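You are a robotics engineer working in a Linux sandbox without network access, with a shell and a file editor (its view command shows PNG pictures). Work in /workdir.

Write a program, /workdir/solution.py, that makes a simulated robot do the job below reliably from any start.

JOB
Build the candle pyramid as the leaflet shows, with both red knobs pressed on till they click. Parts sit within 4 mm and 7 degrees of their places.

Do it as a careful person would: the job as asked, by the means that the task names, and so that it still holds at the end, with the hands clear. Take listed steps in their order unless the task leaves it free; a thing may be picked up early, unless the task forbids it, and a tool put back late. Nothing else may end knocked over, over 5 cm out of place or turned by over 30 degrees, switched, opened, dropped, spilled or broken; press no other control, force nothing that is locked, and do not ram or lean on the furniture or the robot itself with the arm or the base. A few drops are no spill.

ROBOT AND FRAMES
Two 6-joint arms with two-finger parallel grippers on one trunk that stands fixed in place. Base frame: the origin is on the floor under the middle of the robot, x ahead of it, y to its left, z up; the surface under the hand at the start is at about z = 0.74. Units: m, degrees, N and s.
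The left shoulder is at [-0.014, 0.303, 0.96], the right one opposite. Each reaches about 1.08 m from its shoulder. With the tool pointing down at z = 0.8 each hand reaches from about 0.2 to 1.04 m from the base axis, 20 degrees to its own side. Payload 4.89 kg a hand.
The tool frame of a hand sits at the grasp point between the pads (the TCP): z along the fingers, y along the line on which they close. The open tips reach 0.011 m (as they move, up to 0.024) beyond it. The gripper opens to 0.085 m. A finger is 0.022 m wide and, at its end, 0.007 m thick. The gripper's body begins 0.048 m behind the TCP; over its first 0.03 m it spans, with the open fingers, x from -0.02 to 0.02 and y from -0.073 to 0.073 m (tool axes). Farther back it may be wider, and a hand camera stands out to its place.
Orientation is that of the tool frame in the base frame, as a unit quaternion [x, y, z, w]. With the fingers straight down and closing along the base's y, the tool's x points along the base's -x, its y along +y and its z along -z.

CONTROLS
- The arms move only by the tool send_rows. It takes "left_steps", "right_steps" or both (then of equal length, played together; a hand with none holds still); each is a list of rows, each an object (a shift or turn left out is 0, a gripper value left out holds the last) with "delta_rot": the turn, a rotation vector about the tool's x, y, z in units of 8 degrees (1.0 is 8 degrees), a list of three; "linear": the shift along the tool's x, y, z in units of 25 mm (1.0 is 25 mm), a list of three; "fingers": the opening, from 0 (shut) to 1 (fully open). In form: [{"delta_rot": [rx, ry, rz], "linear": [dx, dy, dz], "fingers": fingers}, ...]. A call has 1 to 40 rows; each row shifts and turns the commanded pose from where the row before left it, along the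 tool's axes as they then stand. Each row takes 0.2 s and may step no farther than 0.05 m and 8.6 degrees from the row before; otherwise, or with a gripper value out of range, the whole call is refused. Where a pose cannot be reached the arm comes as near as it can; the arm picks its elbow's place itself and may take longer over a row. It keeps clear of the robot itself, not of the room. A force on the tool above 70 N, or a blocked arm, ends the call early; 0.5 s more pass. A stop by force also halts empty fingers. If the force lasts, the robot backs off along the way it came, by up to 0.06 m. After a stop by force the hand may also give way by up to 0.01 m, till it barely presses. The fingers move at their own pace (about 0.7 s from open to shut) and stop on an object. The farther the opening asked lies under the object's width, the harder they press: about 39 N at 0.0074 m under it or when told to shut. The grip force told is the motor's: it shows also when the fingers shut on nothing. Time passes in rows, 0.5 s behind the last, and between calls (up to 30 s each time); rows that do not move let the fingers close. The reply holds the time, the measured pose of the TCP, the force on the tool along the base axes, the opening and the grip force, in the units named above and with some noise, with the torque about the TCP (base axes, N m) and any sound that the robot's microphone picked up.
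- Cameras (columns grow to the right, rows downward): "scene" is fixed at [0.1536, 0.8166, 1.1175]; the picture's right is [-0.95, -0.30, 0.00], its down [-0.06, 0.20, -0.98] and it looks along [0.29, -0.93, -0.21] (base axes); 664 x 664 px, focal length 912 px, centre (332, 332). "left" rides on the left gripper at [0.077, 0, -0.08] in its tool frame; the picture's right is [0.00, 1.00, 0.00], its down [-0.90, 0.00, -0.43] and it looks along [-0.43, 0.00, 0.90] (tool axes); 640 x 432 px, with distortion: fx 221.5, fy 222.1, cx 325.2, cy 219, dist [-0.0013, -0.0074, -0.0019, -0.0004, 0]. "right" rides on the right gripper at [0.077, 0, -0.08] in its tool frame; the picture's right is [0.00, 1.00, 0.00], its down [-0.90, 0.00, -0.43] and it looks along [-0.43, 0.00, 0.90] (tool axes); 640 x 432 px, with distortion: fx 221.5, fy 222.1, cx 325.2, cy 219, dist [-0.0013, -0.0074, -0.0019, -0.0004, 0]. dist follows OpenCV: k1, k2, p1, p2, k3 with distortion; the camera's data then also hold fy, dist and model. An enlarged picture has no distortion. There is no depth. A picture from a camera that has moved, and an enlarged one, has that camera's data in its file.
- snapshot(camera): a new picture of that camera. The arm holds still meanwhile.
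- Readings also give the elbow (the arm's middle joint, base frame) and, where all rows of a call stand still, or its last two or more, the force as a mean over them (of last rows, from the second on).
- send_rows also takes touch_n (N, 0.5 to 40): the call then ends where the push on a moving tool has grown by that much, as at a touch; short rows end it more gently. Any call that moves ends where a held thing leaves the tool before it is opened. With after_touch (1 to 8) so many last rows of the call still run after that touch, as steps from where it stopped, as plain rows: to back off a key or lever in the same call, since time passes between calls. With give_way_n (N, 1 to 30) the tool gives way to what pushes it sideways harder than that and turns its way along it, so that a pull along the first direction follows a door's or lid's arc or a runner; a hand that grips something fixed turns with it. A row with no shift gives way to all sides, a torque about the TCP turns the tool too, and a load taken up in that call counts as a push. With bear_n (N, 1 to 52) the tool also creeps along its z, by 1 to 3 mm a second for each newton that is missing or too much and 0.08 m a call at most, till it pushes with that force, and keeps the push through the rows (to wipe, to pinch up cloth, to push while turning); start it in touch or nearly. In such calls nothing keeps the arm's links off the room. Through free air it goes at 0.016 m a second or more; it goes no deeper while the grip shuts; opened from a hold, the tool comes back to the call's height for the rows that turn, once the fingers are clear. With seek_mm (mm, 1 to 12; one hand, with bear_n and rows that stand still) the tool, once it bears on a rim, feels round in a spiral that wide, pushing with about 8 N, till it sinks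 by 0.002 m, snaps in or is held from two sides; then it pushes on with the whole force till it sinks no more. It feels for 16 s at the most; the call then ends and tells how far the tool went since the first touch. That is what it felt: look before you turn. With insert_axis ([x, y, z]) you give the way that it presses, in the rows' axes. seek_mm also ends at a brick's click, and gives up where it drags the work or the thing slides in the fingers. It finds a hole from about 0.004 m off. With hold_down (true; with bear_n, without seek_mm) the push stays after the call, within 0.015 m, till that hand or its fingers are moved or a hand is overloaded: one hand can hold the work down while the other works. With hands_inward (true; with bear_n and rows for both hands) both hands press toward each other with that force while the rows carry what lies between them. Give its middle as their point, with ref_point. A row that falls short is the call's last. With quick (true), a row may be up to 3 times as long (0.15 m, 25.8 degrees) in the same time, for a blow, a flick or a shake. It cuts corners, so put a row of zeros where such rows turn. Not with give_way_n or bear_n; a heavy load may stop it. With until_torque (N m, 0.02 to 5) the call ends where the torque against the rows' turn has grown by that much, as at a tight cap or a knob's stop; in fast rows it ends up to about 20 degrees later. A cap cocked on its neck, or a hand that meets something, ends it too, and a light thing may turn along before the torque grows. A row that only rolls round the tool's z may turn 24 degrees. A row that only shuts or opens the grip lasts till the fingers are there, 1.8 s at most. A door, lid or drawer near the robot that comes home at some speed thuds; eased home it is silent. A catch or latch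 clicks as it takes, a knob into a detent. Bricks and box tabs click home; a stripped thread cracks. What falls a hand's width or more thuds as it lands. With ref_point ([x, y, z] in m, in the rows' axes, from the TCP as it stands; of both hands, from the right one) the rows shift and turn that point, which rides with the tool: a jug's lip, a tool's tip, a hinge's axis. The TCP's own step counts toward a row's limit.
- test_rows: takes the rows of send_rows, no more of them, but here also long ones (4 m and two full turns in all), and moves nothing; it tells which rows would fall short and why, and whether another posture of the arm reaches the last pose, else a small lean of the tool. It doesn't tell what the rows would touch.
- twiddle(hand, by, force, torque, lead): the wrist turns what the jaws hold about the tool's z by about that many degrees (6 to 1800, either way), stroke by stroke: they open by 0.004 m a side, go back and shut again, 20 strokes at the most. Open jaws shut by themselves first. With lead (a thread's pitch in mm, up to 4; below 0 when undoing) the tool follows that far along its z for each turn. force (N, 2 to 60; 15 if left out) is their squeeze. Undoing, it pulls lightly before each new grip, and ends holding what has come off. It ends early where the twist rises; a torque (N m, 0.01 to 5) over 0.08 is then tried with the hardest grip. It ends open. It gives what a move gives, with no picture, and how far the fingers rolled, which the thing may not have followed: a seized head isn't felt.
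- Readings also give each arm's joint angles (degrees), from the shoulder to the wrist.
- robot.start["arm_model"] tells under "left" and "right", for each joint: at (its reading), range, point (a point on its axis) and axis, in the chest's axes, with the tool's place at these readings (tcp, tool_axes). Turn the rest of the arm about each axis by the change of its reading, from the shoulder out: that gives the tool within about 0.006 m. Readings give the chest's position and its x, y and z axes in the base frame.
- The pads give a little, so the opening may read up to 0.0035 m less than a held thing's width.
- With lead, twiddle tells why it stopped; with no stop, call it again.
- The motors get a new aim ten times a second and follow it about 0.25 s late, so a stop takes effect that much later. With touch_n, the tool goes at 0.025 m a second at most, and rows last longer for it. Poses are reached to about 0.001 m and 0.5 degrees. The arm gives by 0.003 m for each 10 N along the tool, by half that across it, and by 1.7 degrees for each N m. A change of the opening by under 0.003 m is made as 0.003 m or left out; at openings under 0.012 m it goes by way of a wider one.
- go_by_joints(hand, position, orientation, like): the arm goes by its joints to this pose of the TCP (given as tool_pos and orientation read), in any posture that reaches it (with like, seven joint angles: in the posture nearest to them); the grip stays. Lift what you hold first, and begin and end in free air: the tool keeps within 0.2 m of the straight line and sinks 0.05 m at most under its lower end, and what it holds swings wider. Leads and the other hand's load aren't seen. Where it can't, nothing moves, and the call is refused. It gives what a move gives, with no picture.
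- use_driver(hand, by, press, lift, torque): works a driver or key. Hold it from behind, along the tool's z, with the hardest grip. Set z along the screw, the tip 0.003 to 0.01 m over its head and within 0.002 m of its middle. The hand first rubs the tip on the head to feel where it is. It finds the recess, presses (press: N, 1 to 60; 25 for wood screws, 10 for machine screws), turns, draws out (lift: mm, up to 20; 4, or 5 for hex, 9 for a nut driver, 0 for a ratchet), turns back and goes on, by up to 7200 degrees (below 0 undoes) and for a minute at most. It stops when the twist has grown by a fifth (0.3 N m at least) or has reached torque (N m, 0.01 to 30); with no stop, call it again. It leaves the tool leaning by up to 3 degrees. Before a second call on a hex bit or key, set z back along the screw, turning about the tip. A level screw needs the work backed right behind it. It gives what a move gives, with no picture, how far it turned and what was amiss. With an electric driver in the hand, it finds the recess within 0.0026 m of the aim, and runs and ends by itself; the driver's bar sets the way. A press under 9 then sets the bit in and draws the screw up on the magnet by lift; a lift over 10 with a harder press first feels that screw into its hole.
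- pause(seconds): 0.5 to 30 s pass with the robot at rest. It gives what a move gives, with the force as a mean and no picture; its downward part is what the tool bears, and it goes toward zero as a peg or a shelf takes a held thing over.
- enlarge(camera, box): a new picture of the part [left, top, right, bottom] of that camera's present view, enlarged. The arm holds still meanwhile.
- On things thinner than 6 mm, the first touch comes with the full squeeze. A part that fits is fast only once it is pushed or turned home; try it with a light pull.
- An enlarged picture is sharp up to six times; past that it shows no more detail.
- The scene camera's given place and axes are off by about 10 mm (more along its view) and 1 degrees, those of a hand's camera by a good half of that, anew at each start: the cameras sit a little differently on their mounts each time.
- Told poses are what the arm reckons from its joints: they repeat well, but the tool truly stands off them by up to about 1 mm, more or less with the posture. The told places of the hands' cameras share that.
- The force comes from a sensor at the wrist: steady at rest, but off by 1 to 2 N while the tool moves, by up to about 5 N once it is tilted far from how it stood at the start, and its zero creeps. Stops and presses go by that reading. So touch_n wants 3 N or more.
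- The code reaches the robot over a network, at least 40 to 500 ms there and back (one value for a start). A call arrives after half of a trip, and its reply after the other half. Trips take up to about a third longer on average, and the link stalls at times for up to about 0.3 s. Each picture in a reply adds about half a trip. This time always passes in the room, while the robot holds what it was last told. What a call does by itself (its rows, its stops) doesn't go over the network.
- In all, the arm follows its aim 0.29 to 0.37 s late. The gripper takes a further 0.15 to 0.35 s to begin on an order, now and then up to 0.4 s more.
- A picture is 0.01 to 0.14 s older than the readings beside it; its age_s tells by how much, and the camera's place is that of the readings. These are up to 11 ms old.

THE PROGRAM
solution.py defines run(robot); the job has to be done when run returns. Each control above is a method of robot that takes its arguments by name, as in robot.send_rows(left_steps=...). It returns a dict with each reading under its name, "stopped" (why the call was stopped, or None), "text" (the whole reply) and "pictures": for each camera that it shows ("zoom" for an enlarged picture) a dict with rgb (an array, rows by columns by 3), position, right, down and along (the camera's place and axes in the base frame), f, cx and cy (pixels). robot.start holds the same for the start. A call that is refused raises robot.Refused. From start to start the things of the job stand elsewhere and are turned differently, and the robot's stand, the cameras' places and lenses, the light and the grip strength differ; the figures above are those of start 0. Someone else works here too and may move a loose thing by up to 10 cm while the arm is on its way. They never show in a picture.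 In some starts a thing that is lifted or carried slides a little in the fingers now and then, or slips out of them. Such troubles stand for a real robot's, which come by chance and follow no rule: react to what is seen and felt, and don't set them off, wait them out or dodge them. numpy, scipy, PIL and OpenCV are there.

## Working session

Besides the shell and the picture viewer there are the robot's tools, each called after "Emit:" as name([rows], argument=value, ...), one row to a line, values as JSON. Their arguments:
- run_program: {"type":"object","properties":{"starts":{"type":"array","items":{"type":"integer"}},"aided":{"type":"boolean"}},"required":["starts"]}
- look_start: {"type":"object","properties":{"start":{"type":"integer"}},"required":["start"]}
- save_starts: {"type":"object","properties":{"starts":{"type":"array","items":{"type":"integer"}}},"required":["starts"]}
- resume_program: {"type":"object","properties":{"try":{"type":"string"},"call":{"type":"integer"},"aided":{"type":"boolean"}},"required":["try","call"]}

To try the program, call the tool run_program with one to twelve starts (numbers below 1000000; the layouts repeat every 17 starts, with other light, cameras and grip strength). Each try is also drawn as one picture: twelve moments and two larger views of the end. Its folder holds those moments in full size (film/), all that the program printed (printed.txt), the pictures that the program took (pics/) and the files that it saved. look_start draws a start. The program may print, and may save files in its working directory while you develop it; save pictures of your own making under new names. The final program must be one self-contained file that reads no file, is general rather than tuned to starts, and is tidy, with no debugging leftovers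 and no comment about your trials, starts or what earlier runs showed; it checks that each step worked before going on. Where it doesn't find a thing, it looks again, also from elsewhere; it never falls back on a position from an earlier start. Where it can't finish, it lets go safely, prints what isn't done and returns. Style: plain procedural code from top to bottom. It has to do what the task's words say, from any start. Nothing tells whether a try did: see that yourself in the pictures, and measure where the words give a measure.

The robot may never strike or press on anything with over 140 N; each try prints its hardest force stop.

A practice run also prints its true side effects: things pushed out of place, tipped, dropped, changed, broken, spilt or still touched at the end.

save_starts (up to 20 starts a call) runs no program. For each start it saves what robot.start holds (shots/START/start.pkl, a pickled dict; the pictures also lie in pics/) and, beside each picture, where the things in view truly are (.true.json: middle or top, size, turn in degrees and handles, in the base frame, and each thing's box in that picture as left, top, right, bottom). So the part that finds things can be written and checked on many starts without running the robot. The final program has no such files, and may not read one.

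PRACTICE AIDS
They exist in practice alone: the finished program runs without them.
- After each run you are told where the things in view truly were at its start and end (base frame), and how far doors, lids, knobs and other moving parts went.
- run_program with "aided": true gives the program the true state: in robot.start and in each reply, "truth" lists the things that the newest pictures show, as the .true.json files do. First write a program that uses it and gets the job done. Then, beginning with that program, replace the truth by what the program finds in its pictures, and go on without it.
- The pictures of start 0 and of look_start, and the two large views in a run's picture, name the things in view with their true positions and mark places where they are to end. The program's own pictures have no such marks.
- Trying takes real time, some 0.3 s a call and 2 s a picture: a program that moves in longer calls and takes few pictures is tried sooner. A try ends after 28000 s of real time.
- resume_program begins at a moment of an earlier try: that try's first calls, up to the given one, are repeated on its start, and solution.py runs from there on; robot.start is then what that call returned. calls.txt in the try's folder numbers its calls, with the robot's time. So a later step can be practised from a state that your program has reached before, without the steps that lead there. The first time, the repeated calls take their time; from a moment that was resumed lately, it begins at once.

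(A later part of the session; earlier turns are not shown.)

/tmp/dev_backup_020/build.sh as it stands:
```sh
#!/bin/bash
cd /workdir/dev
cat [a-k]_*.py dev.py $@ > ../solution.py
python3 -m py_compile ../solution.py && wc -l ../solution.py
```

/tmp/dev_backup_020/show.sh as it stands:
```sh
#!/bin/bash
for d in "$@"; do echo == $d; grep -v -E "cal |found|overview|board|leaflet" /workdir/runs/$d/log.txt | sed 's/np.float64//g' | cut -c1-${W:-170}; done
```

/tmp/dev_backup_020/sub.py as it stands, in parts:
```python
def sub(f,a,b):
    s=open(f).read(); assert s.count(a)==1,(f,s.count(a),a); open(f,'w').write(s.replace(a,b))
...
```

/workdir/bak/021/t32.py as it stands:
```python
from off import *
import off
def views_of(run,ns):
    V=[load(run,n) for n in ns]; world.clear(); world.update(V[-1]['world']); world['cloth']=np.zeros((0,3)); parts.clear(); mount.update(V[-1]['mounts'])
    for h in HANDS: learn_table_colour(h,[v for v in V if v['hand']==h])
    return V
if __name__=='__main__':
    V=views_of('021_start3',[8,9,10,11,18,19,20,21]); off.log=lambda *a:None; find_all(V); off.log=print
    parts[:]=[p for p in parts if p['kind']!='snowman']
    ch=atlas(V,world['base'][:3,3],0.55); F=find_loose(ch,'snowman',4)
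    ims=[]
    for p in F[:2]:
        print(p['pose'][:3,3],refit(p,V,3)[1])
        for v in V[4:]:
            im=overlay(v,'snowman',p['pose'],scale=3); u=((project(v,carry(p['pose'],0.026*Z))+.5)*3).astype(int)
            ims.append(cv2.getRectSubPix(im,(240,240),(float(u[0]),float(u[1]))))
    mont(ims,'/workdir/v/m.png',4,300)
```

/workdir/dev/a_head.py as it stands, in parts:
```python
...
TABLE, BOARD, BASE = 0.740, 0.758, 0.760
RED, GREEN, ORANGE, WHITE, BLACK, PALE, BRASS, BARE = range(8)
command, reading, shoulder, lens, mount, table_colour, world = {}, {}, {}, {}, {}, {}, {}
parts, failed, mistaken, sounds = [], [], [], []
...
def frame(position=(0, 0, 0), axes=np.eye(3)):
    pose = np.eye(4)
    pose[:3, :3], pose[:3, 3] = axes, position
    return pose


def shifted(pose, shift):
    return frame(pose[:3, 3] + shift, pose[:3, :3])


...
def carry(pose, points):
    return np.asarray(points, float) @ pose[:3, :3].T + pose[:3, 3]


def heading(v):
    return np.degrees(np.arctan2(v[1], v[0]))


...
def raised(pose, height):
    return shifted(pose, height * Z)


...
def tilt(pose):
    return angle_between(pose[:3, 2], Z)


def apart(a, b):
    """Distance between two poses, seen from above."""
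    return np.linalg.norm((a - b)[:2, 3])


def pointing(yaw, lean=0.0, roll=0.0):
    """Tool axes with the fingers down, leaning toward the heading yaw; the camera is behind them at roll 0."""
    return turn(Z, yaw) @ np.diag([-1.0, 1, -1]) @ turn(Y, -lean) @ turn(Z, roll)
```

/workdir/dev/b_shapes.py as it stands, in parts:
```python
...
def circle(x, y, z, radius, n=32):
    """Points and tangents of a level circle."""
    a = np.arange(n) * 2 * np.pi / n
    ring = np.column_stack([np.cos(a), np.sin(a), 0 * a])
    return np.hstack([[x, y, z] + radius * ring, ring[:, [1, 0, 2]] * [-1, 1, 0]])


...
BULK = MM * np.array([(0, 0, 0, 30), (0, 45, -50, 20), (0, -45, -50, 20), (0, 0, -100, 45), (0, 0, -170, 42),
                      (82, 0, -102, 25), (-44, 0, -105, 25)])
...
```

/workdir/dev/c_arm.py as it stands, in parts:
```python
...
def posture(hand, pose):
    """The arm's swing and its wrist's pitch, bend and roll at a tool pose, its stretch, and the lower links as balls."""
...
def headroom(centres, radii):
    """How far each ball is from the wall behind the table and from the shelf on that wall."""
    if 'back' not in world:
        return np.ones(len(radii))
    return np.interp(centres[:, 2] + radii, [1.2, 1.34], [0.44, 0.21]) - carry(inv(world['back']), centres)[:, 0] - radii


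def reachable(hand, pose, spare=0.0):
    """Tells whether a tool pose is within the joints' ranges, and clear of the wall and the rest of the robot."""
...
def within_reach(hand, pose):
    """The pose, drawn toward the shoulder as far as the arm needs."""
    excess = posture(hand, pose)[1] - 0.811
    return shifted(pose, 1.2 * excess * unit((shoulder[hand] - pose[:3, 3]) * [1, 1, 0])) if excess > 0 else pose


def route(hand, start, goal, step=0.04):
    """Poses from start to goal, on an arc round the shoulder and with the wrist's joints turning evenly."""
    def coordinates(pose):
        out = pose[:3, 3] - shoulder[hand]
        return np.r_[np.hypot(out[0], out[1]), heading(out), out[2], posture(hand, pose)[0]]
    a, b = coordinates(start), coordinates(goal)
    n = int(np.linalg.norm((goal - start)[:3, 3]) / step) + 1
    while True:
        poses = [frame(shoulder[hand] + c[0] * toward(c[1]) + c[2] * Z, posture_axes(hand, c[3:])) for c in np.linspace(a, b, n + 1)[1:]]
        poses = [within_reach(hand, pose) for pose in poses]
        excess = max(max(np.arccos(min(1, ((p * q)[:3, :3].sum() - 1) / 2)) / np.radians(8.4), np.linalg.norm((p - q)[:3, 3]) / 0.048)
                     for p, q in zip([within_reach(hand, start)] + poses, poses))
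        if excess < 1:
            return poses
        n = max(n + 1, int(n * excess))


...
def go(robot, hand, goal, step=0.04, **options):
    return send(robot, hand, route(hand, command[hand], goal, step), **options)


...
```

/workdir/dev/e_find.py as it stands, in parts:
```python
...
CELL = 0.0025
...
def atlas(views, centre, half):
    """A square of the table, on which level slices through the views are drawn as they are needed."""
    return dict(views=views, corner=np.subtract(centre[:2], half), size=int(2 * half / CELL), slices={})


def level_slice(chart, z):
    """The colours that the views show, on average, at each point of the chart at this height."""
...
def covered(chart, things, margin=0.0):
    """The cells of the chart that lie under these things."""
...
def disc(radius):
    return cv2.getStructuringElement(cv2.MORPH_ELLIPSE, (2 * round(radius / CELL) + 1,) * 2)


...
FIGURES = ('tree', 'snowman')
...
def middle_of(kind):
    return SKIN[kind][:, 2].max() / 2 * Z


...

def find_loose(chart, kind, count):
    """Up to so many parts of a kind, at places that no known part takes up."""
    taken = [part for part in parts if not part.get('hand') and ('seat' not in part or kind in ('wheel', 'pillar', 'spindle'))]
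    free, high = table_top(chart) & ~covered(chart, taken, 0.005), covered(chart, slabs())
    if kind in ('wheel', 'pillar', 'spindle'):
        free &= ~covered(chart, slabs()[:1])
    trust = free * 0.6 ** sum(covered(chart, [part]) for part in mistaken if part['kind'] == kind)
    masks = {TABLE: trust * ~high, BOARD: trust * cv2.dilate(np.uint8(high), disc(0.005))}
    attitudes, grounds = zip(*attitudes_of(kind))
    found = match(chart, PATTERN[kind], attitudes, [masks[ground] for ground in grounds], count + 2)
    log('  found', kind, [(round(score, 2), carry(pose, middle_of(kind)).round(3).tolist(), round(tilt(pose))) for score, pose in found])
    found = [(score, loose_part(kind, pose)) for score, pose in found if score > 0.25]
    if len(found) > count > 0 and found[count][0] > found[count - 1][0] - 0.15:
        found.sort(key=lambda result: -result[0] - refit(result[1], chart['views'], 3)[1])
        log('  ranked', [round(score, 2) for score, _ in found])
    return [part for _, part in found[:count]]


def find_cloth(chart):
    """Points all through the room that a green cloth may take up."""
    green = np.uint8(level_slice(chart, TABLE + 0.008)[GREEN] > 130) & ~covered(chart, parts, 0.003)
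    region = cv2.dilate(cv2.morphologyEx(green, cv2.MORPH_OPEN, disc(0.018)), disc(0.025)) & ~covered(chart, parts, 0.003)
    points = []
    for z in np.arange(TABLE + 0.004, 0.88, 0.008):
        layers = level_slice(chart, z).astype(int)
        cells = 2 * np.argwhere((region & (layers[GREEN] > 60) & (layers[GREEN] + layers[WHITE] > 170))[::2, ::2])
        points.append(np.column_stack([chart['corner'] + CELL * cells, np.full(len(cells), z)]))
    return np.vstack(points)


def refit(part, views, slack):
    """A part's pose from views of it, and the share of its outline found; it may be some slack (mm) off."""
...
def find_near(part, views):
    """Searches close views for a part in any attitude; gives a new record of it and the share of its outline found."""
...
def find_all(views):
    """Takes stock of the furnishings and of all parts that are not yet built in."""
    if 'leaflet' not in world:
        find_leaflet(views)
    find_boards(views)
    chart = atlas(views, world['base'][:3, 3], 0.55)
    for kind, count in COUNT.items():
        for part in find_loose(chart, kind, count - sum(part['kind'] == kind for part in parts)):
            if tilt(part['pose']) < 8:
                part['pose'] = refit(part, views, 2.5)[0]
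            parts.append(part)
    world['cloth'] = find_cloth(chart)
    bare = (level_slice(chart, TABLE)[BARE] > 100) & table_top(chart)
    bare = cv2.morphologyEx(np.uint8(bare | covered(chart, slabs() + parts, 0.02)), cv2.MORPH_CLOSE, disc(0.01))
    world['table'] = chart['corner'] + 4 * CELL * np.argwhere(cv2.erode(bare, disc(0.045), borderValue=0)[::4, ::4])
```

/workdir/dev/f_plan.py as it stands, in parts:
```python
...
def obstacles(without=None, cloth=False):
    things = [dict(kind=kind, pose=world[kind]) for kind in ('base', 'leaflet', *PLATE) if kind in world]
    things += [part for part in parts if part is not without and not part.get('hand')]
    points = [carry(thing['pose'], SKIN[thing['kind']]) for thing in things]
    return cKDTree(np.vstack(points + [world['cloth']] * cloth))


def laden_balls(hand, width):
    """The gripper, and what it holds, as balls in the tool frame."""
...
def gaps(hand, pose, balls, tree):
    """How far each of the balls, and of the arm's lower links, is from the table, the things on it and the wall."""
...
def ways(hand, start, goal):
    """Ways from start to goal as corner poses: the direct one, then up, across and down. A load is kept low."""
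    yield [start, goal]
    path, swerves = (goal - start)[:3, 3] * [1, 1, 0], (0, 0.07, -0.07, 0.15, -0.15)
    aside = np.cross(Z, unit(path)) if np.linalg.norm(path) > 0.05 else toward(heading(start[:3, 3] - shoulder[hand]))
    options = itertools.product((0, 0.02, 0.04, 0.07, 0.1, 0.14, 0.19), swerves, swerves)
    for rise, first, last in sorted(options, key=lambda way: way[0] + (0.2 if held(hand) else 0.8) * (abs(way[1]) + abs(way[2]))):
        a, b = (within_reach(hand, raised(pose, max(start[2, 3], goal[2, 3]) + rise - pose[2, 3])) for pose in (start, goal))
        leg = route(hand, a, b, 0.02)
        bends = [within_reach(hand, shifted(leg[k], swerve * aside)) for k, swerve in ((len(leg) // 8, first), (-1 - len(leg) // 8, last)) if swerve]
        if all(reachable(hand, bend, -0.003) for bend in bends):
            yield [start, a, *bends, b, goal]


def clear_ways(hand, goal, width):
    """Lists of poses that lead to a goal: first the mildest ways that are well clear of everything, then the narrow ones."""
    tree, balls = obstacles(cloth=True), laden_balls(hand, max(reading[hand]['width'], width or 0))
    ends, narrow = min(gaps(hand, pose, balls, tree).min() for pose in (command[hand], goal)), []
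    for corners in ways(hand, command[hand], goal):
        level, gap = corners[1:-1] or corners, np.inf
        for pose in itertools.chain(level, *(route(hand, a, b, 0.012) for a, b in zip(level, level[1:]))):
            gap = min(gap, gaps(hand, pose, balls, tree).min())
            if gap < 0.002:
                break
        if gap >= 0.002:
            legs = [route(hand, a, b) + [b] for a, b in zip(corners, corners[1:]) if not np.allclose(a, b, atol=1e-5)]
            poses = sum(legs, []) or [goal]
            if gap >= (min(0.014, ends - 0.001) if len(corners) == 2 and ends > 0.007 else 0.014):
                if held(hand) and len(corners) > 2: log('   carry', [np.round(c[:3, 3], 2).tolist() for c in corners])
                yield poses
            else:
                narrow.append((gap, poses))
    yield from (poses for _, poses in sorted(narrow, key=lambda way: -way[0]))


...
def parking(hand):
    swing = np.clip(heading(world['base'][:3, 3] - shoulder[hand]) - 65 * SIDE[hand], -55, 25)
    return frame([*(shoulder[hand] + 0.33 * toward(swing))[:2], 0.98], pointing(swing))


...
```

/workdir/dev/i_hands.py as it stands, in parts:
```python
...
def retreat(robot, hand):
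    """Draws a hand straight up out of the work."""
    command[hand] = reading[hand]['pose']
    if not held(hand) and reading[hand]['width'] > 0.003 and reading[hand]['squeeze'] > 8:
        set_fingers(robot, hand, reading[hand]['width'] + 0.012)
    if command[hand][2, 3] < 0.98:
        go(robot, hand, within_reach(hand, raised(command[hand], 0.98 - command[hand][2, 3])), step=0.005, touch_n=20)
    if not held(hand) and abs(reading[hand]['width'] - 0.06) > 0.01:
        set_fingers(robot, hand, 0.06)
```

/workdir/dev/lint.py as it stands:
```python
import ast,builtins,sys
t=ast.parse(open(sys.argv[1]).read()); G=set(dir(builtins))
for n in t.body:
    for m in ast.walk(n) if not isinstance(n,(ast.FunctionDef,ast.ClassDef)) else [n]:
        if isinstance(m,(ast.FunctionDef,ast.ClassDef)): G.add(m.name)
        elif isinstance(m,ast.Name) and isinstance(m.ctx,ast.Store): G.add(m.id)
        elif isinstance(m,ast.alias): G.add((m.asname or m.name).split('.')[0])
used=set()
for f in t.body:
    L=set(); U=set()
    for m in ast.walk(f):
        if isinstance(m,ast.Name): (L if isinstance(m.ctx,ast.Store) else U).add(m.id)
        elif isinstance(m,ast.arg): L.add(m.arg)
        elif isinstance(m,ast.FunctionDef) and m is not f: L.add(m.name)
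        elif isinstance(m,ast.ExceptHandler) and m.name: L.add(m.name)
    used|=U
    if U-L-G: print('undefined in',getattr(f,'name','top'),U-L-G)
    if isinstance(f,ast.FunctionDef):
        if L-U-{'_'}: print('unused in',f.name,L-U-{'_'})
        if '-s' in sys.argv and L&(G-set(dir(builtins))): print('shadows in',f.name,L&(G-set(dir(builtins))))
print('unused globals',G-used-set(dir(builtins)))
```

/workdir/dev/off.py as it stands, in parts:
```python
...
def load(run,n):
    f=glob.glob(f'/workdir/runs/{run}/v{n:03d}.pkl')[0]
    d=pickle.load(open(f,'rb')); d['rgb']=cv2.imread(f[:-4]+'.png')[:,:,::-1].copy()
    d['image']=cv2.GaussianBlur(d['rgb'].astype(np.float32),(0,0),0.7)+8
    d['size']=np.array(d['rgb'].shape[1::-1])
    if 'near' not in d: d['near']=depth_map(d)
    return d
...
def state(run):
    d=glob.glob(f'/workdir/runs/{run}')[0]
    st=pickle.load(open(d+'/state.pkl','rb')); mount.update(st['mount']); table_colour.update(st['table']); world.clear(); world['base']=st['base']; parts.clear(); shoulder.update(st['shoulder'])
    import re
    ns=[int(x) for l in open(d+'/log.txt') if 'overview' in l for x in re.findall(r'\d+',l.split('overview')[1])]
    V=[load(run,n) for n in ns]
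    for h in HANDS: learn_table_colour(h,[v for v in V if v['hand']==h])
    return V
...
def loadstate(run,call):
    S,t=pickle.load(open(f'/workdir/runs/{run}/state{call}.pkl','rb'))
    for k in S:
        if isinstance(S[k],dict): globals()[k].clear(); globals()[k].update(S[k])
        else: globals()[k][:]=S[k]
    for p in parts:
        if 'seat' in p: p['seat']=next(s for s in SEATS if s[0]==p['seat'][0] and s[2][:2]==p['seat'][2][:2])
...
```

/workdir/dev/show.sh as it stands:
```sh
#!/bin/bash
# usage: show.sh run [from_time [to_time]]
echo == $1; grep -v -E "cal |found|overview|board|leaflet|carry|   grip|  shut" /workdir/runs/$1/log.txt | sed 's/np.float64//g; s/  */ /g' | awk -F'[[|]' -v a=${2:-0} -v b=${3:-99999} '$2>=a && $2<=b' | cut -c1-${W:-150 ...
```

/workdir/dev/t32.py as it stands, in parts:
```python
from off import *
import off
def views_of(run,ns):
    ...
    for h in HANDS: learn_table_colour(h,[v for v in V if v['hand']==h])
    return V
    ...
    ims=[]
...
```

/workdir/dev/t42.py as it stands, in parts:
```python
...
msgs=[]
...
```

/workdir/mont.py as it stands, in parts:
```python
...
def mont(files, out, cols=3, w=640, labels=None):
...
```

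```bash
cd /workdir/dev; cat > t43.py <<'EOF'
from t32 import *
off.log=lambda *a:None
ims=[]
for get in (lambda:views_of('027_start13',[9,10,11,20,21,22,23]),lambda:views_of('027_start5',list(range(107,115))),lambda:state('*_start110')):
    V=get(); find_all(V); ch=atlas(V,world['base'][:3,3],0.55)
    g=level_slice(ch,TABLE+0.012)[GREEN]
    blob=cv2.morphologyEx(cv2.morphologyEx(np.uint8(g>130),cv2.MORPH_CLOSE,disc(0.004)),cv2.MORPH_OPEN,disc(0.022))
    im=cv2.merge([g//2,g,blob*200])
    parts[:]=[p for p in parts if p['kind']!='tree']
    for p in find_loose(ch,'tree',3):
        c=((carry(p['pose'],middle_of('tree'))[:2]-ch['corner'])/CELL).astype(int); cv2.circle(im,(int(c[1]),int(c[0])),12,(255,0,255),1)
    ims.append(im[::-1,::-1][70:370,20:420].copy())
mont(ims,'/workdir/v/m.png',3,520)
EOF
python3 t43.py
```

```text
(no output)
```

View /workdir/v/m.png

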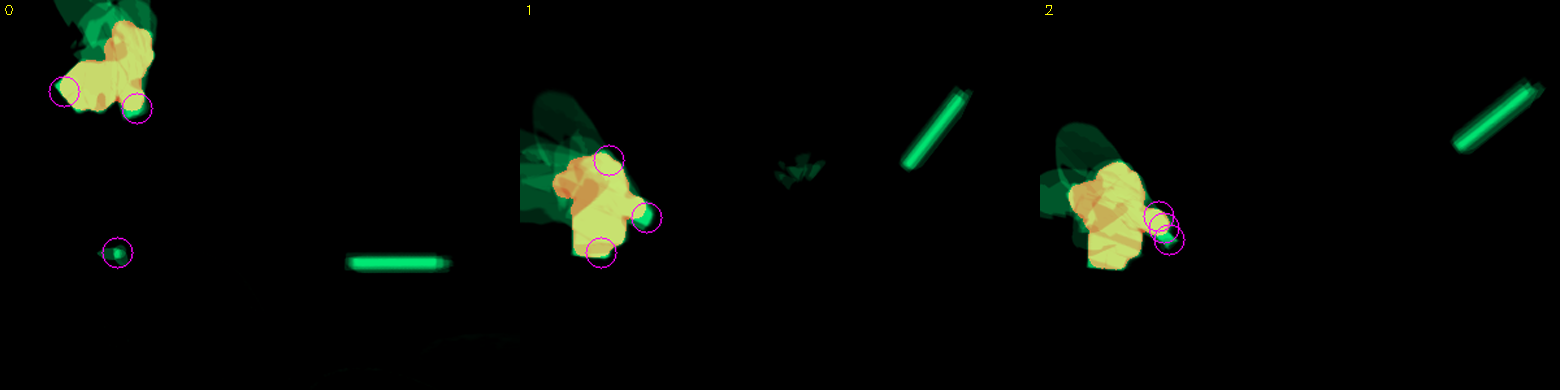

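```bash
cd /workdir/dev; cat > t44.py <<'EOF'
from off import *
import off
loadstate('027_start13',155); v=load('027_start13',41)
h='right'; command[h]=v['told']; reading[h]['pose']=v['told']; reading[h]['width']=0.06
print(v['told'][:3,3], posture(h,v['told'])[:2], reachable(h,v['told']), world['back'][:3,3], heading(world['back'][:3,0]))
tree,balls=obstacles(cloth=True),laden_balls(h,0.06)
for z in (v['told'][2,3],0.9,0.94,0.98,1.05):
    p=within_reach(h,raised(v['told'],z-v['told'][2,3])); l=posture(h,p)[2]
    print(round(z,3),gaps(h,p,balls,tree).min().round(4),headroom(l[:,:3],l[:,3]).round(3),reachable(h,p))
EOF
python3 t44.py; grep -n "BULK\|def hand_balls" -A3 b_shapes.py | head -50
```

```text
[0.7459 0.0287 0.8833] (array([ 27.3728,   1.4542, 102.1414,  14.4353]), np.float64(0.7396728544371333)) True [ 0.464 -0.342  0.758] 1.4775407508875986
0.883 0.0185 [0.107 0.081 0.197 0.171 0.142 0.212 0.252 0.292] True
0.9 0.02 [0.107 0.081 0.197 0.171 0.142 0.191 0.235 0.279] True
0.94 0.02 [0.051 0.025 0.137 0.11  0.081 0.137 0.193 0.249] True
0.98 -0.0207 [-0.015 -0.041  0.071  0.045  0.015  0.084  0.153  0.222] False
1.05 -0.1295 [-0.123 -0.149 -0.033 -0.059 -0.088 -0.006  0.088  0.182] False
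149:BULK = MM * np.array([(0, 0, 0, 30), (0, 45, -50, 20), (0, -45, -50, 20), (0, 0, -100, 45), (0, 0, -170, 42),
150-                      (82, 0, -102, 25), (-44, 0, -105, 25)])
151-
152-
--
159:def hand_balls(width):
160-    """The gripper as balls (x, y, z, radius) in the tool frame."""
161-    half, tip = width / 2 / MM, finger_reach(width) / MM
162-    finger = [(x, half + y, tip - 0.5, 0.5) for x in (-10.5, 0, 10.5) for y in (0.5, 6.5)]
```

```bash
cd /workdir/dev; cat > /tmp/e.py <<'EOF'
from sub import *
sub('c_arm.py', '''def route(hand, start, goal, step=0.04):''', '''def off_wall(hand, pose):
    """The pose, drawn back from the wall and its shelf as far as the arm needs."""
    pose = within_reach(hand, pose)
    balls = np.vstack([np.column_stack([carry(pose, BULK[:, :3]), BULK[:, 3]]), posture(hand, pose)[2]])
    lack = -headroom(balls[:, :3], balls[:, 3]).min()
    return within_reach(hand, shifted(pose, -lack * world['back'][:3, 0])) if lack > 0 else pose


def route(hand, start, goal, step=0.04):''')
sub('f_plan.py', "a, b = (within_reach(hand, raised(pose, max(", "a, b = (off_wall(hand, raised(pose, max(")
sub('f_plan.py', '''        level, gap = corners[1:-1] or corners, np.inf
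''', '''        straight_up, straight_down = apart(*corners[:2]) < 0.03, apart(*corners[-2:]) < 0.03
        level, gap = corners[straight_up:len(corners) - straight_down] if len(corners) > 2 else corners, np.inf
''')
sub('i_hands.py', '''    if command[hand][2, 3] < 0.98:
        go(robot, hand, within_reach(hand, raised(command[hand], 0.98 - command[hand][2, 3])), step=0.005, touch_n=20)
''', '''    above = [raised(command[hand], rise) for rise in np.arange(0.98 - command[hand][2, 3], 0, -0.02)]
    above = [pose for pose in above if apart(off_wall(hand, pose), within_reach(hand, pose)) < 0.005]
    if above:
        go(robot, hand, within_reach(hand, above[0]), step=0.005, touch_n=20)
''')
sub('e_find.py', '''    trust = free * 0.6 ** sum(covered(chart, [part]) for part in mistaken if part['kind'] == kind)
''', '''    trust = free * 0.6 ** sum((covered(chart, [part]) for part in mistaken if part['kind'] == kind), round_cloth(chart, 0.04) * 0.8)
''')
sub('e_find.py', "for score, pose in found if score > 0.25]", "for score, pose in found if score > 0.22]")
sub('e_find.py', '''def find_loose(chart, kind, count):''', '''def round_cloth(chart, margin):
    """The cells of the chart on or near a patch of green that is too wide for a part."""
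    green = np.uint8(level_slice(chart, TABLE + 0.008)[GREEN] > 130) & ~covered(chart, parts, 0.003)
    return cv2.dilate(cv2.morphologyEx(green, cv2.MORPH_OPEN, disc(0.018)), disc(margin))


def find_loose(chart, kind, count):''')
sub('e_find.py', '''    green = np.uint8(level_slice(chart, TABLE + 0.008)[GREEN] > 130) & ~covered(chart, parts, 0.003)
    region = cv2.dilate(cv2.morphologyEx(green, cv2.MORPH_OPEN, disc(0.018)), disc(0.025)) & ~covered(chart, parts, 0.003)
    points = []
''', '''    region, points = round_cloth(chart, 0.025) & ~covered(chart, parts, 0.003), []
''')
EOF
PYTHONPATH=. python3 /tmp/e.py; cat >> t44.py <<'EOF'
command[h]=within_reach(h,raised(v['told'],0.94-v['told'][2,3]))
goal=frame([0.4,-0.2,1.05],pointing(20))
for k,c in enumerate(ways(h,command[h],goal)):
    if k<3: print([x[:3,3].round(2).tolist() for x in c])
print(len(list(itertools.islice(clear_ways(h,goal,None),5))), len(list(itertools.islice(clear_ways(h,parking(h),None),5))))
EOF
python3 t44.py | tail -4; cat > t45.py <<'EOF'
from t32 import *
off.log=lambda *a:print(*a) if 'tree' in a or 'snowman' in a or 'ranked' in a[0] else None
for get in (lambda:views_of('027_start13',[9,10,11,20,21,22,23]),lambda:state('*_start110')):
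    V=get(); find_all(V)
    for p in parts:
        if p['kind'] in FIGURES:
            t=time.time(); q,s=find_near(p,V); print(p['kind'],carry(p['pose'],middle_of(p['kind'])),round(tilt(p['pose'])),refit(p,V,3)[1],'near',carry(q['pose'],middle_of(p['kind'])),round(tilt(q['pose'])),s,time.time()-t)
EOF
python3 t45.py
```

```text
1.05 -0.1295 [-0.123 -0.149 -0.033 -0.059 -0.088 -0.006  0.088  0.182] False
[[0.75, 0.03, 0.94], [0.4, -0.2, 1.05]]
[[0.75, 0.03, 0.94], [0.6, 0.02, 1.05], [0.4, -0.2, 1.05], [0.4, -0.2, 1.05]]
[[0.75, 0.03, 0.94], [0.6, 0.02, 1.07], [0.4, -0.2, 1.07], [0.4, -0.2, 1.05]]
  ranked [0.74, 0.62, 0.5]
  found tree [(0.52, [0.371, -0.051, 0.77], 99), (0.32, [0.353, -0.483, 0.777], 60), (0.31, [0.681, 0.052, 0.752], 99)]
  found snowman [(0.41, [0.371, -0.121, 0.778], 0), (0.27, [0.843, -0.151, 0.758], 60), (0.26, [0.788, 0.022, 0.752], 99)]
  ranked [0.41, 0.26, 0.27]
tree [ 0.3707 -0.051   0.7698] 99 0.4018975496326608 near [ 0.369  -0.0521  0.7784] 0 0.6895802750335921 13.461062669754028
snowman [ 0.3752 -0.1223  0.7774] 0 0.6437512958797789 near [ 0.3752 -0.1223  0.7775] 0 0.637303222539222 8.121258735656738
  found tree [(0.38, [0.566, 0.312, 0.759], 60), (0.37, [0.846, -0.375, 0.752], 99), (0.29, [0.524, 0.457, 0.752], 99)]
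  ranked [0.38, 0.37, 0.29]
  found snowman [(0.61, [0.466, 0.045, 0.752], 99), (0.37, [0.626, 0.605, 0.752], 99), (0.32, [0.461, 0.065, 0.752], 99)]
tree [0.5662 0.3122 0.759 ] 60 0.6122535195655938 near [0.564  0.3144 0.7531] 91 0.7343942263837979 18.01321053504944
snowman [0.4662 0.0447 0.7519] 99 0.8467427707135036 near [0.4647 0.0446 0.7508] 99 0.8529554088547838 7.609934091567993Traceback (most recent call last):
  File "/workdir/dev/t44.py", line 14, in <module>
    print(len(list(itertools.islice(clear_ways(h,goal,None),5))), len(list(itertools.islice(clear_ways(h,parking(h),None),5))))
              ~~~~^^^^^^^^^^^^^^^^^^^^^^^^^^^^^^^^^^^^^^^^^^^^^
  File "/workdir/dev/f_plan.py", line 58, in clear_ways
    level, gap = corners[straight_up:len(corners) - straight_down] if len(corners) > 2 else corners, np.inf
                 ~~~~~~~^^^^^^^^^^^^^^^^^^^^^^^^^^^^^^^^^^^^^^^^^^
TypeError: slice indices must be integers or None or have an __index__ method
```

```bash
cd /workdir/dev; cat > /tmp/e.py <<'EOF'
from sub import *
sub('f_plan.py', '''        straight_up, straight_down = apart(*corners[:2]) < 0.03, apart(*corners[-2:]) < 0.03
''', '''        straight_up, straight_down = (int(apart(*leg) < 0.03) for leg in (corners[:2], corners[-2:]))
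''')
sub('e_find.py', '''            if tilt(part['pose']) < 8:
                part['pose'] = refit(part, views, 2.5)[0]
            parts.append(part)
''', '''            if kind in FIGURES and refit(part, views, 3)[1] < 0.5:
                part = find_near(part, views)[0]
            elif tilt(part['pose']) < 8:
                part['pose'] = refit(part, views, 2.5)[0]
            parts.append(part)
''')
EOF
PYTHONPATH=. python3 /tmp/e.py; python3 t44.py | tail -1; (python3 t42.py 102 > /tmp/a.txt 2>&1 & python3 t42.py 103 > /tmp/b.txt 2>&1; wait); cat /tmp/a.txt /tmp/b.txt | cut -c1-200; ./build.sh; python3 lint.py ../solution.py
```

```text
5 5
0 8 7 (0, [0.47, -0.34]) 0 [ 0.47 -0.34] 14 [] 3 -12 74
2 8 7 (48, [0.75, -0.0]) 48 [ 0.75 -0.  ] 14 [] 2 41 74
4 8 7 (0, [0.47, -0.39]) 0 [ 0.47 -0.39] 14 [] 3 1 59
6 8 7 (51, [0.64, 0.02]) 51 [0.65 0.02] 14 [] 1 50 68
8 8 7 (47, [0.64, 0.02]) 47 [0.64 0.02] 14 [('tree', 7)] 2 42 72
10 8 7 (42, [0.66, 0.04]) 43 [0.66 0.04] 14 [] 0 41 43
12 8 7 (46, [0.65, 0.02]) 46 [0.65 0.02] 14 [] 0 52 41
14 8 7 (45, [0.68, 0.13]) 45 [0.68 0.12] 14 [] 1 49 53
16 8 7 (47, [0.63, 0.01]) 47 [0.63 0.01] 14 [] 1 41 38
1 8 7 (46, [0.66, 0.02]) 46 [0.66 0.02] 14 [] 0 39 45
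3 8 7 (42, [0.71, -0.03]) 43 [ 0.71 -0.03] 14 [] 1 49 49
5 8 7 (46, [0.65, 0.18]) 46 [0.65 0.18] 14 [] 0 34 41
7 8 7 (51, [0.71, 0.08]) 47 [0.7  0.07] 14 [] 0 47 42
9 8 7 (45, [0.69, -0.0]) 46 [ 0.7 -0. ] 14 [] 0 55 49
11 8 7 (45, [0.71, 0.02]) 45 [0.71 0.02] 14 [] 1 49 67
13 8 7 (1, [0.46, -0.34]) 1 [ 0.46 -0.35] 14 [] 5 1 99
15 8 7 (44, [0.64, 0.02]) 45 [0.64 0.03] 14 [] 1 48 46
1874 ../solution.py
unused in risk {'pitch'}
unused globals {'os'}
```

Emit:
run_program(starts=[206,210,212,215,216,218])

```text
start 206: the program ran to its end; ended at 231 s after 167 calls; force stops 0; side effects: none; picture: runs/036_start206/film.png
truly, at the start (base frame, m): pyramid base middle [0.729, 0.023, 0.751], turned -48.0 degrees; thin candle middle [0.521, 0.175, 0.778], turned -45.0 degrees; thin candle middle [0.571, 0.125, 0.778], turned -45.0 degrees; thin candle middle [0.561, 0.214, 0.778], turned -45.0 degrees; thin candle middle [0.61, 0.165, 0.778], turned -45.0 degrees; turned pillar middle [0.583, 0.272, 0.814], turned -45.0 degrees; turned pillar middle [0.668, 0.187, 0.814], turned -45.0 degrees; wooden tree middle [0.497, 0.008, 0.751], turned -58.0 degrees; wooden snowman middle [0.664, 0.111, 0.758], turned 53.0 degrees; thin spindle middle [0.626, 0.23, 0.817], turned -45.0 degrees; white turntable middle [0.865, -0.159, 0.767], turned -38.0 degrees; green beam middle [0.845, -0.248, 0.764], turned -38.0 degrees; vane wheel middle [1.057, -0.205, 0.778], turned 145.0 degrees; round knob middle [0.926, -0.251, 0.768], turned 142.0 degrees; round knob middle [0.953, -0.282, 0.768], turned -46.0 degrees; green t-shirt middle [0.72, 0.381, 0.775], its own corners (two of the hem, then the upper outer ends) [[0.667, 0.297, 0.742], [0.74,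 0.35, 0.741], [0.821, 0.382, 0.741], [0.627, 0.426, 0.741]], the middle of its top edge [0.762, 0.477, 0.748], 22% lying open
truly, at the end (base frame, m): pyramid base middle [0.729, 0.023, 0.751], turned -48.0 degrees; thin candle middle [0.521, 0.175, 0.778], turned -45.0 degrees; thin candle middle [0.571, 0.125, 0.778], turned -45.0 degrees; thin candle middle [0.561, 0.214, 0.778], turned -45.0 degrees; thin candle middle [0.61, 0.165, 0.778], turned -45.0 degrees; turned pillar middle [0.583, 0.272, 0.814], turned -45.0 degrees; turned pillar middle [0.668, 0.187, 0.814], turned -45.0 degrees; wooden tree middle [0.497, 0.008, 0.751], turned -58.0 degrees; wooden snowman middle [0.664, 0.111, 0.758], turned 53.0 degrees; thin spindle middle [0.626, 0.23, 0.817], turned -45.0 degrees; white turntable middle [0.865, -0.159, 0.767], turned -38.0 degrees; green beam middle [0.845, -0.248, 0.764], turned -38.0 degrees; vane wheel middle [1.057, -0.205, 0.778], turned 145.0 degrees; round knob middle [0.926, -0.251, 0.768], turned 142.0 degrees; round knob middle [0.953, -0.282, 0.768], turned -46.0 degrees
Setback: the views of the right camera do not agree on where the base is.
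Setback: the views of the right camera do not agree on where the base is.
Setback: the views of the right camera do not agree on where the base is.
Setback: the views of the right camera do not agree on where the base is.
Setback: the views of the right camera do not agree on where the base is.
Setback: the views of the right camera do not agree on where the base is.
Not done: turntable not in place, tree or snowman not in place, tree or snowman not in place, candle not in place, candle not in place, candle not in place, candle not in place, pillar not in place, pillar not in place, spindle not in place, beam not in place, knob not in place, knob not in place, wheel not in place.

start 210: the program ran to its end; ended at 1205 s after 751 calls; force stops 0; side effects: none; picture: runs/036_start210/film.png
truly, at the start (base frame, m): pyramid base middle [0.676, 0.07, 0.751], turned 62.0 degrees; thin candle middle [0.39, 0.191, 0.778], turned -46.0 degrees; thin candle middle [0.439, 0.141, 0.778], turned -46.0 degrees; thin candle middle [0.43, 0.23, 0.778], turned -46.0 degrees; thin candle middle [0.479, 0.18, 0.778], turned -46.0 degrees; turned pillar middle [0.454, 0.288, 0.814], turned -46.0 degrees; turned pillar middle [0.538, 0.202, 0.814], turned -46.0 degrees; wooden tree middle [0.471, 0.04, 0.752], turned -140.0 degrees; wooden snowman middle [0.509, 0.055, 0.752], turned 54.0 degrees; thin spindle middle [0.496, 0.245, 0.817], turned -46.0 degrees; white turntable middle [0.782, -0.123, 0.767], turned -49.0 degrees; green beam middle [0.746, -0.208, 0.764], turned -49.0 degrees; vane wheel middle [0.996, -0.181, 0.778], turned -164.0 degrees; round knob middle [0.825, -0.225, 0.768], turned 131.0 degrees; round knob middle [0.846, -0.286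, 0.768], turned -121.0 degrees; green t-shirt middle [0.614, 0.416, 0.775], its own corners (two of the hem, then the upper outer ends) [[0.56, 0.332, 0.742], [0.634, 0.386, 0.741], [0.715, 0.417, 0.741], [0.521, 0.461, 0.741]], the middle of its top edge [0.655, 0.512, 0.748], 22% lying open
truly, at the end (base frame, m): pyramid base middle [0.676, 0.07, 0.751], turned 61.0 degrees; thin candle middle [0.696, 0.001, 0.781], turned -86.0 degrees; thin candle middle [0.745, 0.091, 0.781], turned -47.0 degrees; thin candle middle [0.607, 0.05, 0.781], turned -72.0 degrees; thin candle middle [0.656, 0.14, 0.781], turned -71.0 degrees; turned pillar middle [0.643, 0.009, 0.816], turned -62.0 degrees; turned pillar middle [0.71, 0.132, 0.816], turned -47.0 degrees; wooden tree middle [0.646, 0.086, 0.791], turned -29.0 degrees; wooden snowman middle [0.705, 0.056, 0.791], turned 77.0 degrees; thin spindle middle [0.676, 0.071, 0.841], turned -58.0 degrees; white turntable middle [0.676, 0.07, 0.771], turned -117.0 degrees; green beam middle [0.677, 0.07, 0.866], turned 61.0 degrees; vane wheel middle [0.996, -0.181, 0.778], turned -164.0 degrees; round knob middle [0.71, 0.132, 0.883], turned 148.0 degrees; round knob middle [0.643, 0.009, 0.883], turned -89.0 degrees; pyramid leaflet middle [0.917, 0.269, 0.873], turned -39.0 degrees
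Setback: the left hand has no clear way.
Setback: the left hand has no clear way.
Setback: the left hand has no clear way.
Setback: the left hand has no clear way.
Setback: the left hand has no clear way.
Setback: the left hand has no clear way.
The left hand could not be put away: the left hand has no clear way.
Not done: wheel not in place.

start 212: the program ran to its end; ended at 1228 s after 820 calls; force stops 0; side effects: none; picture: runs/036_start212/film.png
truly, at the start (base frame, m): pyramid base middle [0.651, 0.062, 0.751], turned -158.0 degrees; thin candle middle [0.401, 0.214, 0.778], turned -48.0 degrees; thin candle middle [0.448, 0.162, 0.778], turned -48.0 degrees; thin candle middle [0.443, 0.252, 0.778], turned -48.0 degrees; thin candle middle [0.49, 0.199, 0.778], turned -48.0 degrees; turned pillar middle [0.469, 0.308, 0.814], turned -48.0 degrees; turned pillar middle [0.549, 0.218, 0.814], turned -48.0 degrees; wooden tree middle [0.565, 0.315, 0.753], turned 130.0 degrees; wooden snowman middle [0.465, 0.045, 0.751], turned 44.0 degrees; thin spindle middle [0.509, 0.263, 0.817], turned -48.0 degrees; white turntable middle [0.772, -0.126, 0.767], turned -55.0 degrees; green beam middle [0.789, -0.301, 0.764], turned 129.0 degrees; vane wheel middle [0.911, -0.171, 0.778], turned -55.0 degrees; round knob middle [0.804, -0.232, 0.768], turned 125.0 degrees; round knob middle [0.859, -0.28, 0.768], turned -155.0 degrees; green t-shirt middle [0.614, 0.416, 0.775], its own corners (two of the hem, then the upper outer ends) [[0.56, 0.332, 0.742], [0.634, 0.386, 0.741], [0.715, 0.417, 0.741], [0.521, 0.461, 0.741]], the middle of its top edge [0.655, 0.512, 0.748], 22% lying open
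truly, at the end (base frame, m): pyramid base middle [0.651, 0.063, 0.751], turned -158.0 degrees; thin candle middle [0.718, 0.035, 0.781], turned -57.0 degrees; thin candle middle [0.623, -0.004, 0.781], turned -59.0 degrees; thin candle middle [0.678, 0.129, 0.781], turned -83.0 degrees; thin candle middle [0.584, 0.09, 0.781], turned -71.0 degrees; turned pillar middle [0.586, 0.036, 0.816], turned -93.0 degrees; turned pillar middle [0.716, 0.089, 0.816], turned -44.0 degrees; wooden tree middle [0.638, 0.094, 0.791], turned 132.0 degrees; wooden snowman middle [0.663, 0.032, 0.791], turned -172.0 degrees; thin spindle middle [0.651, 0.063, 0.841], turned -80.0 degrees; white turntable middle [0.651, 0.063, 0.771], turned 22.0 degrees; green beam middle [0.651, 0.063, 0.866], turned -157.0 degrees; vane wheel middle [0.651, 0.063, 0.917], turned -49.0 degrees; round knob middle [0.716, 0.089, 0.883], turned 148.0 degrees; round knob middle [0.586, 0.036, 0.883], turned -133.0 degrees; green t-shirt middle [0.614, 0.416, 0.775], its own corners (two of the hem, then the upper outer ends) [[0.56, 0.332, 0.742], [0.634, 0.386, 0.741], [0.715, 0.417, 0.741], [0.521, 0.461, 0.741]], the middle of its top edge [0.655, 0.512, 0.748], 23% lying open
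The pyramid is built.

start 215: the program ran to its end; ended at 860 s after 465 calls; force stops 0; side effects: pyramid snowman on the floor; picture: runs/036_start215/film.png
truly, at the start (base frame, m): pyramid base middle [0.746, 0.06, 0.751], turned 56.0 degrees; thin candle middle [0.484, 0.216, 0.778], turned -57.0 degrees; thin candle middle [0.523, 0.157, 0.778], turned -57.0 degrees; thin candle middle [0.531, 0.247, 0.778], turned -57.0 degrees; thin candle middle [0.57, 0.188, 0.778], turned -57.0 degrees; turned pillar middle [0.565, 0.299, 0.814], turned -57.0 degrees; turned pillar middle [0.631, 0.199, 0.814], turned -57.0 degrees; wooden tree middle [0.567, 0.066, 0.751], turned 32.0 degrees; wooden snowman middle [0.374, 0.109, 0.751], turned -51.0 degrees; thin spindle middle [0.598, 0.249, 0.817], turned -57.0 degrees; white turntable middle [0.827, -0.141, 0.767], turned -45.0 degrees; green beam middle [0.797, -0.228, 0.764], turned -45.0 degrees; vane wheel middle [1.044, -0.199, 0.778], turned -128.0 degrees; round knob middle [0.955, -0.1, 0.768], turned -23.0 degrees; round knob middle [0.873, -0.32, 0.768], turned -139.0 degrees; green t-shirt middle [0.685, 0.416, 0.775], its own corners (two of the hem, then the upper outer ends) [[0.631, 0.332, 0.742], [0.705, 0.386, 0.741], [0.786, 0.417, 0.741], [0.592, 0.461, 0.741]], the middle of its top edge [0.726, 0.512, 0.748], 22% lying open
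truly, at the end (base frame, m): pyramid base middle [0.746, 0.06, 0.751], turned 56.0 degrees; thin candle middle [0.484, 0.216, 0.778], turned -57.0 degrees; thin candle middle [0.523, 0.157, 0.778], turned -57.0 degrees; thin candle middle [0.531, 0.247, 0.778], turned -57.0 degrees; thin candle middle [0.57, 0.188, 0.778], turned -57.0 degrees; turned pillar middle [0.565, 0.299, 0.814], turned -57.0 degrees; turned pillar middle [0.631, 0.199, 0.814], turned -57.0 degrees; wooden tree middle [0.895, 0.137, 0.752], turned -106.0 degrees; wooden snowman middle [0.54, -0.116, 0.012], turned 133.0 degrees; thin spindle middle [0.598, 0.249, 0.817], turned -57.0 degrees; white turntable middle [0.746, 0.06, 0.771], turned 53.0 degrees; green beam middle [0.797, -0.228, 0.764], turned -45.0 degrees; vane wheel middle [1.044, -0.199, 0.778], turned -128.0 degrees; round knob middle [0.955, -0.1, 0.768], turned -23.0 degrees; round knob middle [0.873, -0.32, 0.768], turned -139.0 degrees; green t-shirt middle [0.686, 0.417, 0.77], its own corners (two of the hem, then the upper outer ends) [[0.631, 0.332, 0.742], [0.705, 0.385, 0.741], [0.788, 0.412, 0.743], [0.592, 0.461, 0.741]], the middle of its top edge [0.728, 0.512, 0.748], 23% lying open
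Setback: the tree is not in its seat.
Setback: the tree is not where it was.
Setback: the snowman does not go in.
Setback: the snowman slipped out of the fingers.
Setback: the tree is not where it was.
Setback: the fingers did not get round the tree.
Not done: tree or snowman not in place, tree or snowman not in place, candle not in place, candle not in place, candle not in place, candle not in place, pillar not in place, pillar not in place, spindle not in place, beam not in place, knob not in place, knob not in place, wheel not in place.

start 216: the program ran to its end; ended at 1162 s after 879 calls; force stops 0; side effects: none; picture: runs/036_start216/film.png
truly, at the start (base frame, m): pyramid base middle [0.627, 0.047, 0.751], turned 151.0 degrees; thin candle middle [0.415, 0.21, 0.778], turned -45.0 degrees; thin candle middle [0.465, 0.161, 0.778], turned -45.0 degrees; thin candle middle [0.455, 0.25, 0.778], turned -45.0 degrees; thin candle middle [0.504, 0.2, 0.778], turned -45.0 degrees; turned pillar middle [0.477, 0.308, 0.814], turned -45.0 degrees; turned pillar middle [0.562, 0.223, 0.814], turned -45.0 degrees; wooden tree middle [0.299, 0.136, 0.751], turned -37.0 degrees; wooden snowman middle [0.346, 0.081, 0.751], turned 163.0 degrees; thin spindle middle [0.52, 0.265, 0.817], turned -45.0 degrees; white turntable middle [0.763, -0.14, 0.767], turned -46.0 degrees; green beam middle [0.732, -0.227, 0.764], turned -46.0 degrees; vane wheel middle [0.908, -0.162, 0.778], turned -46.0 degrees; round knob middle [0.811, -0.24, 0.768], turned 134.0 degrees; round knob middle [0.854, -0.282, 0.768], turned 134.0 degrees; green t-shirt middle [0.614, 0.416, 0.775], its own corners (two of the hem, then the upper outer ends) [[0.56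, 0.332, 0.742], [0.634, 0.386, 0.741], [0.715, 0.417, 0.741], [0.521, 0.461, 0.741]], the middle of its top edge [0.655, 0.512, 0.748], 22% lying open
truly, at the end (base frame, m): pyramid base middle [0.627, 0.047, 0.751], turned 152.0 degrees; thin candle middle [0.696, 0.067, 0.781], turned -70.0 degrees; thin candle middle [0.605, 0.116, 0.781], turned -32.0 degrees; thin candle middle [0.558, 0.026, 0.781], turned -70.0 degrees; thin candle middle [0.647, -0.023, 0.781], turned -46.0 degrees; turned pillar middle [0.689, 0.014, 0.816], turned -47.0 degrees; turned pillar middle [0.565, 0.079, 0.816], turned -31.0 degrees; wooden tree middle [0.611, 0.017, 0.791], turned -79.0 degrees; wooden snowman middle [0.642, 0.075, 0.791], turned 92.0 degrees; thin spindle middle [0.627, 0.046, 0.841], turned -58.0 degrees; white turntable middle [0.627, 0.046, 0.771], turned -28.0 degrees; green beam middle [0.627, 0.047, 0.866], turned -28.0 degrees; vane wheel middle [0.627, 0.047, 0.917], turned -28.0 degrees; round knob middle [0.689, 0.014, 0.883], turned 151.0 degrees; round knob middle [0.565, 0.079, 0.883], turned 167.0 degrees; green t-shirt middle [0.614, 0.416, 0.775], its own corners (two of the hem, then the upper outer ends) [[0.56, 0.332, 0.742], [0.634, 0.386, 0.741], [0.715, 0.417, 0.741], [0.521, 0.461, 0.741]], the middle of its top edge [0.655, 0.512, 0.748], 22% lying open
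Setback: the tree is not in its seat.
The pyramid is built.

start 218: the program ran to its end; ended at 1196 s after 816 calls; force stops 0; side effects: none; picture: runs/036_start218/film.png
truly, at the start (base frame, m): pyramid base middle [0.668, 0.152, 0.751], turned -115.0 degrees; thin candle middle [0.448, 0.322, 0.778], turned -53.0 degrees; thin candle middle [0.49, 0.266, 0.778], turned -53.0 degrees; thin candle middle [0.493, 0.355, 0.778], turned -53.0 degrees; thin candle middle [0.535, 0.299, 0.778], turned -53.0 degrees; turned pillar middle [0.524, 0.409, 0.814], turned -53.0 degrees; turned pillar middle [0.596, 0.313, 0.814], turned -53.0 degrees; wooden tree middle [0.403, 0.288, 0.778], turned -53.0 degrees; wooden snowman middle [0.525, 0.146, 0.751], turned 41.0 degrees; thin spindle middle [0.56, 0.361, 0.817], turned -53.0 degrees; white turntable middle [0.792, -0.035, 0.767], turned -45.0 degrees; green beam middle [0.762, -0.122, 0.764], turned -45.0 degrees; vane wheel middle [1.002, -0.081, 0.778], turned 46.0 degrees; round knob middle [0.841, -0.134, 0.768], turned 135.0 degrees; round knob middle [0.868, -0.241, 0.768], turned 129.0 degrees; green t-shirt middle [0.65, 0.522, 0.775], its own corners (two of the hem, then the upper outer ends) [[0.596, 0.438, 0.742], [0.669, 0.492, 0.741], [0.75, 0.523, 0.741], [0.556, 0.567, 0.741]], the middle of its top edge [0.691, 0.618, 0.748], 22% lying open
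truly, at the end (base frame, m): pyramid base middle [0.668, 0.152, 0.751], turned -115.0 degrees; thin candle middle [0.735, 0.177, 0.781], turned -74.0 degrees; thin candle middle [0.694, 0.085, 0.781], turned -73.0 degrees; thin candle middle [0.642, 0.22, 0.781], turned -74.0 degrees; thin candle middle [0.6, 0.127, 0.781], turned -51.0 degrees; turned pillar middle [0.639, 0.089, 0.816], turned -106.0 degrees; turned pillar middle [0.697, 0.216, 0.816], turned -52.0 degrees; wooden tree middle [0.697, 0.139, 0.791], turned -17.0 degrees; wooden snowman middle [0.637, 0.166, 0.791], turned 66.0 degrees; thin spindle middle [0.667, 0.152, 0.841], turned -77.0 degrees; white turntable middle [0.667, 0.152, 0.771], turned -114.0 degrees; green beam middle [0.668, 0.152, 0.866], turned -115.0 degrees; vane wheel middle [0.667, 0.152, 0.917], turned 65.0 degrees; round knob middle [0.697, 0.216, 0.883], turned 156.0 degrees; round knob middle [0.639, 0.089, 0.883], turned 165.0 degrees; green t-shirt middle [0.65, 0.522, 0.775], its own corners (two of the hem, then the upper outer ends) [[0.596, 0.438, 0.742], [0.669, 0.492, 0.741], [0.75, 0.523, 0.741], [0.556, 0.567, 0.741]], the middle of its top edge [0.691, 0.618, 0.748], 22% lying open
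Setback: the pillar is not where it was.
The pyramid is built.
```

```bash
cd /workdir/dev; W=170 ./show.sh ../runs/036_start206 | head -14; grep -h "find base" ../runs/036_start206/log.txt | head -12 | cut -c1-120; W=170 ./show.sh ../runs/036_start210 | tail -22
```

```text
== ../runs/036_start206
[3|3] find base 0.75 0.81 [0.73 0.02 0.76] -48.01
[10|8] find base 0.83 0.3 [0.71 0.01 0.76] -47.74
[14|11] find base 0.89 0.97 [0.73 0.02 0.75] -48.04
[18|14] find base 0.88 0.87 [0.73 0.03 0.75] -48.1
[24|17] find base 0.96 0.72 [0.73 0.02 0.75] -47.98
[27|20] find base 0.86 0.27 [0.73 0.01 0.76] -47.83
[30|23] find base 0.99 0.94 [0.72 0.01 0.75] -47.96
[34|26] find base 0.93 0.91 [0.72 0.02 0.75] -48.06
[38|29] find base 0.92 0.91 [0.73 0.03 0.75] -47.98
[38|29] mount right 7 [ 3.4 6.68 -6.87] [-0.3 0.28 0.27] [0.73 0.03 0.75] -48.01 19.58
[38|29] TROUBLE the views of the right camera do not agree on where the base is
[41|31] find base 0.2 0.19 [0.7 0.08 0.76] -15.14
[41|32] find base 0.85 0.44 [0.73 0.03 0.76] -47.74
[3|3]   find base 0.75 0.81 [0.73 0.02 0.76] -48.01
[10|8]   find base 0.83 0.3 [0.71 0.01 0.76] -47.74
[14|11]   find base 0.89 0.97 [0.73 0.02 0.75] -48.04
[18|14]   find base 0.88 0.87 [0.73 0.03 0.75] -48.1
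[24|17]   find base 0.96 0.72 [0.73 0.02 0.75] -47.98
[27|20]   find base 0.86 0.27 [0.73 0.01 0.76] -47.83
[30|23]   find base 0.99 0.94 [0.72 0.01 0.75] -47.96
[34|26]   find base 0.93 0.91 [0.72 0.02 0.75] -48.06
[38|29]   find base 0.92 0.91 [0.73 0.03 0.75] -47.98
[41|31]   find base 0.2 0.19 [0.7  0.08 0.76] -15.14
[41|32]   find base 0.85 0.44 [0.73 0.03 0.76] -47.74
[47|35]   find base 0.85 0.38 [0.72 0.01 0.76] -47.54
[1196|749] review [128, 129, 130] 0.89 [0.04 0.29 0.29]
[1196|749] review turntable 0.94 [0.45 0.01 1.04]
[1196|749] review snowman 0.83 [0.83 0.62 0.21]
[1196|749] review tree 0.78 [0.06 0.48 0.21]
[1196|749] review candle 0.87 [ 0.24 -0.36 0.29]
[1196|749] review candle 0.89 [ 0.11 -0.63 0.09]
[1196|749] review candle 0.89 [ 0.15 -0.66 0.2 ]
[1196|749] review candle 0.83 [ 0.24 -0.26 0.22]
[1196|749] review pillar 0.74 [0.16 1.27 0.19]
[1196|749] review pillar 0.85 [0.22 0.94 0.18]
[1196|749] review spindle 0.88 [0.55 0.92 0.08]
[1196|749] review beam 0.95 [ 0.29 -0.03 0.29]
[1196|749] review knob 0.89 [ 0.28 -0.34 1.08]
[1196|749] review knob 0.79 [0.68 0.78 0.18]
[1196|749] wheel (0, 0, 137) right ('slant', (-22.5), 'firm', (9.2), 'cost', (0.8)) 
[1196|749] TROUBLE the left hand has no clear way
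[1205|751] TROUBLE the left hand has no clear way
[1205|751] TROUBLE the left hand has no clear way
[1205|751] TROUBLE the left hand has no clear way
[1205|751] TROUBLE the left hand has no clear way
[1205|751] TROUBLE the left hand has no clear way
[1205|751] real 1576.09
```

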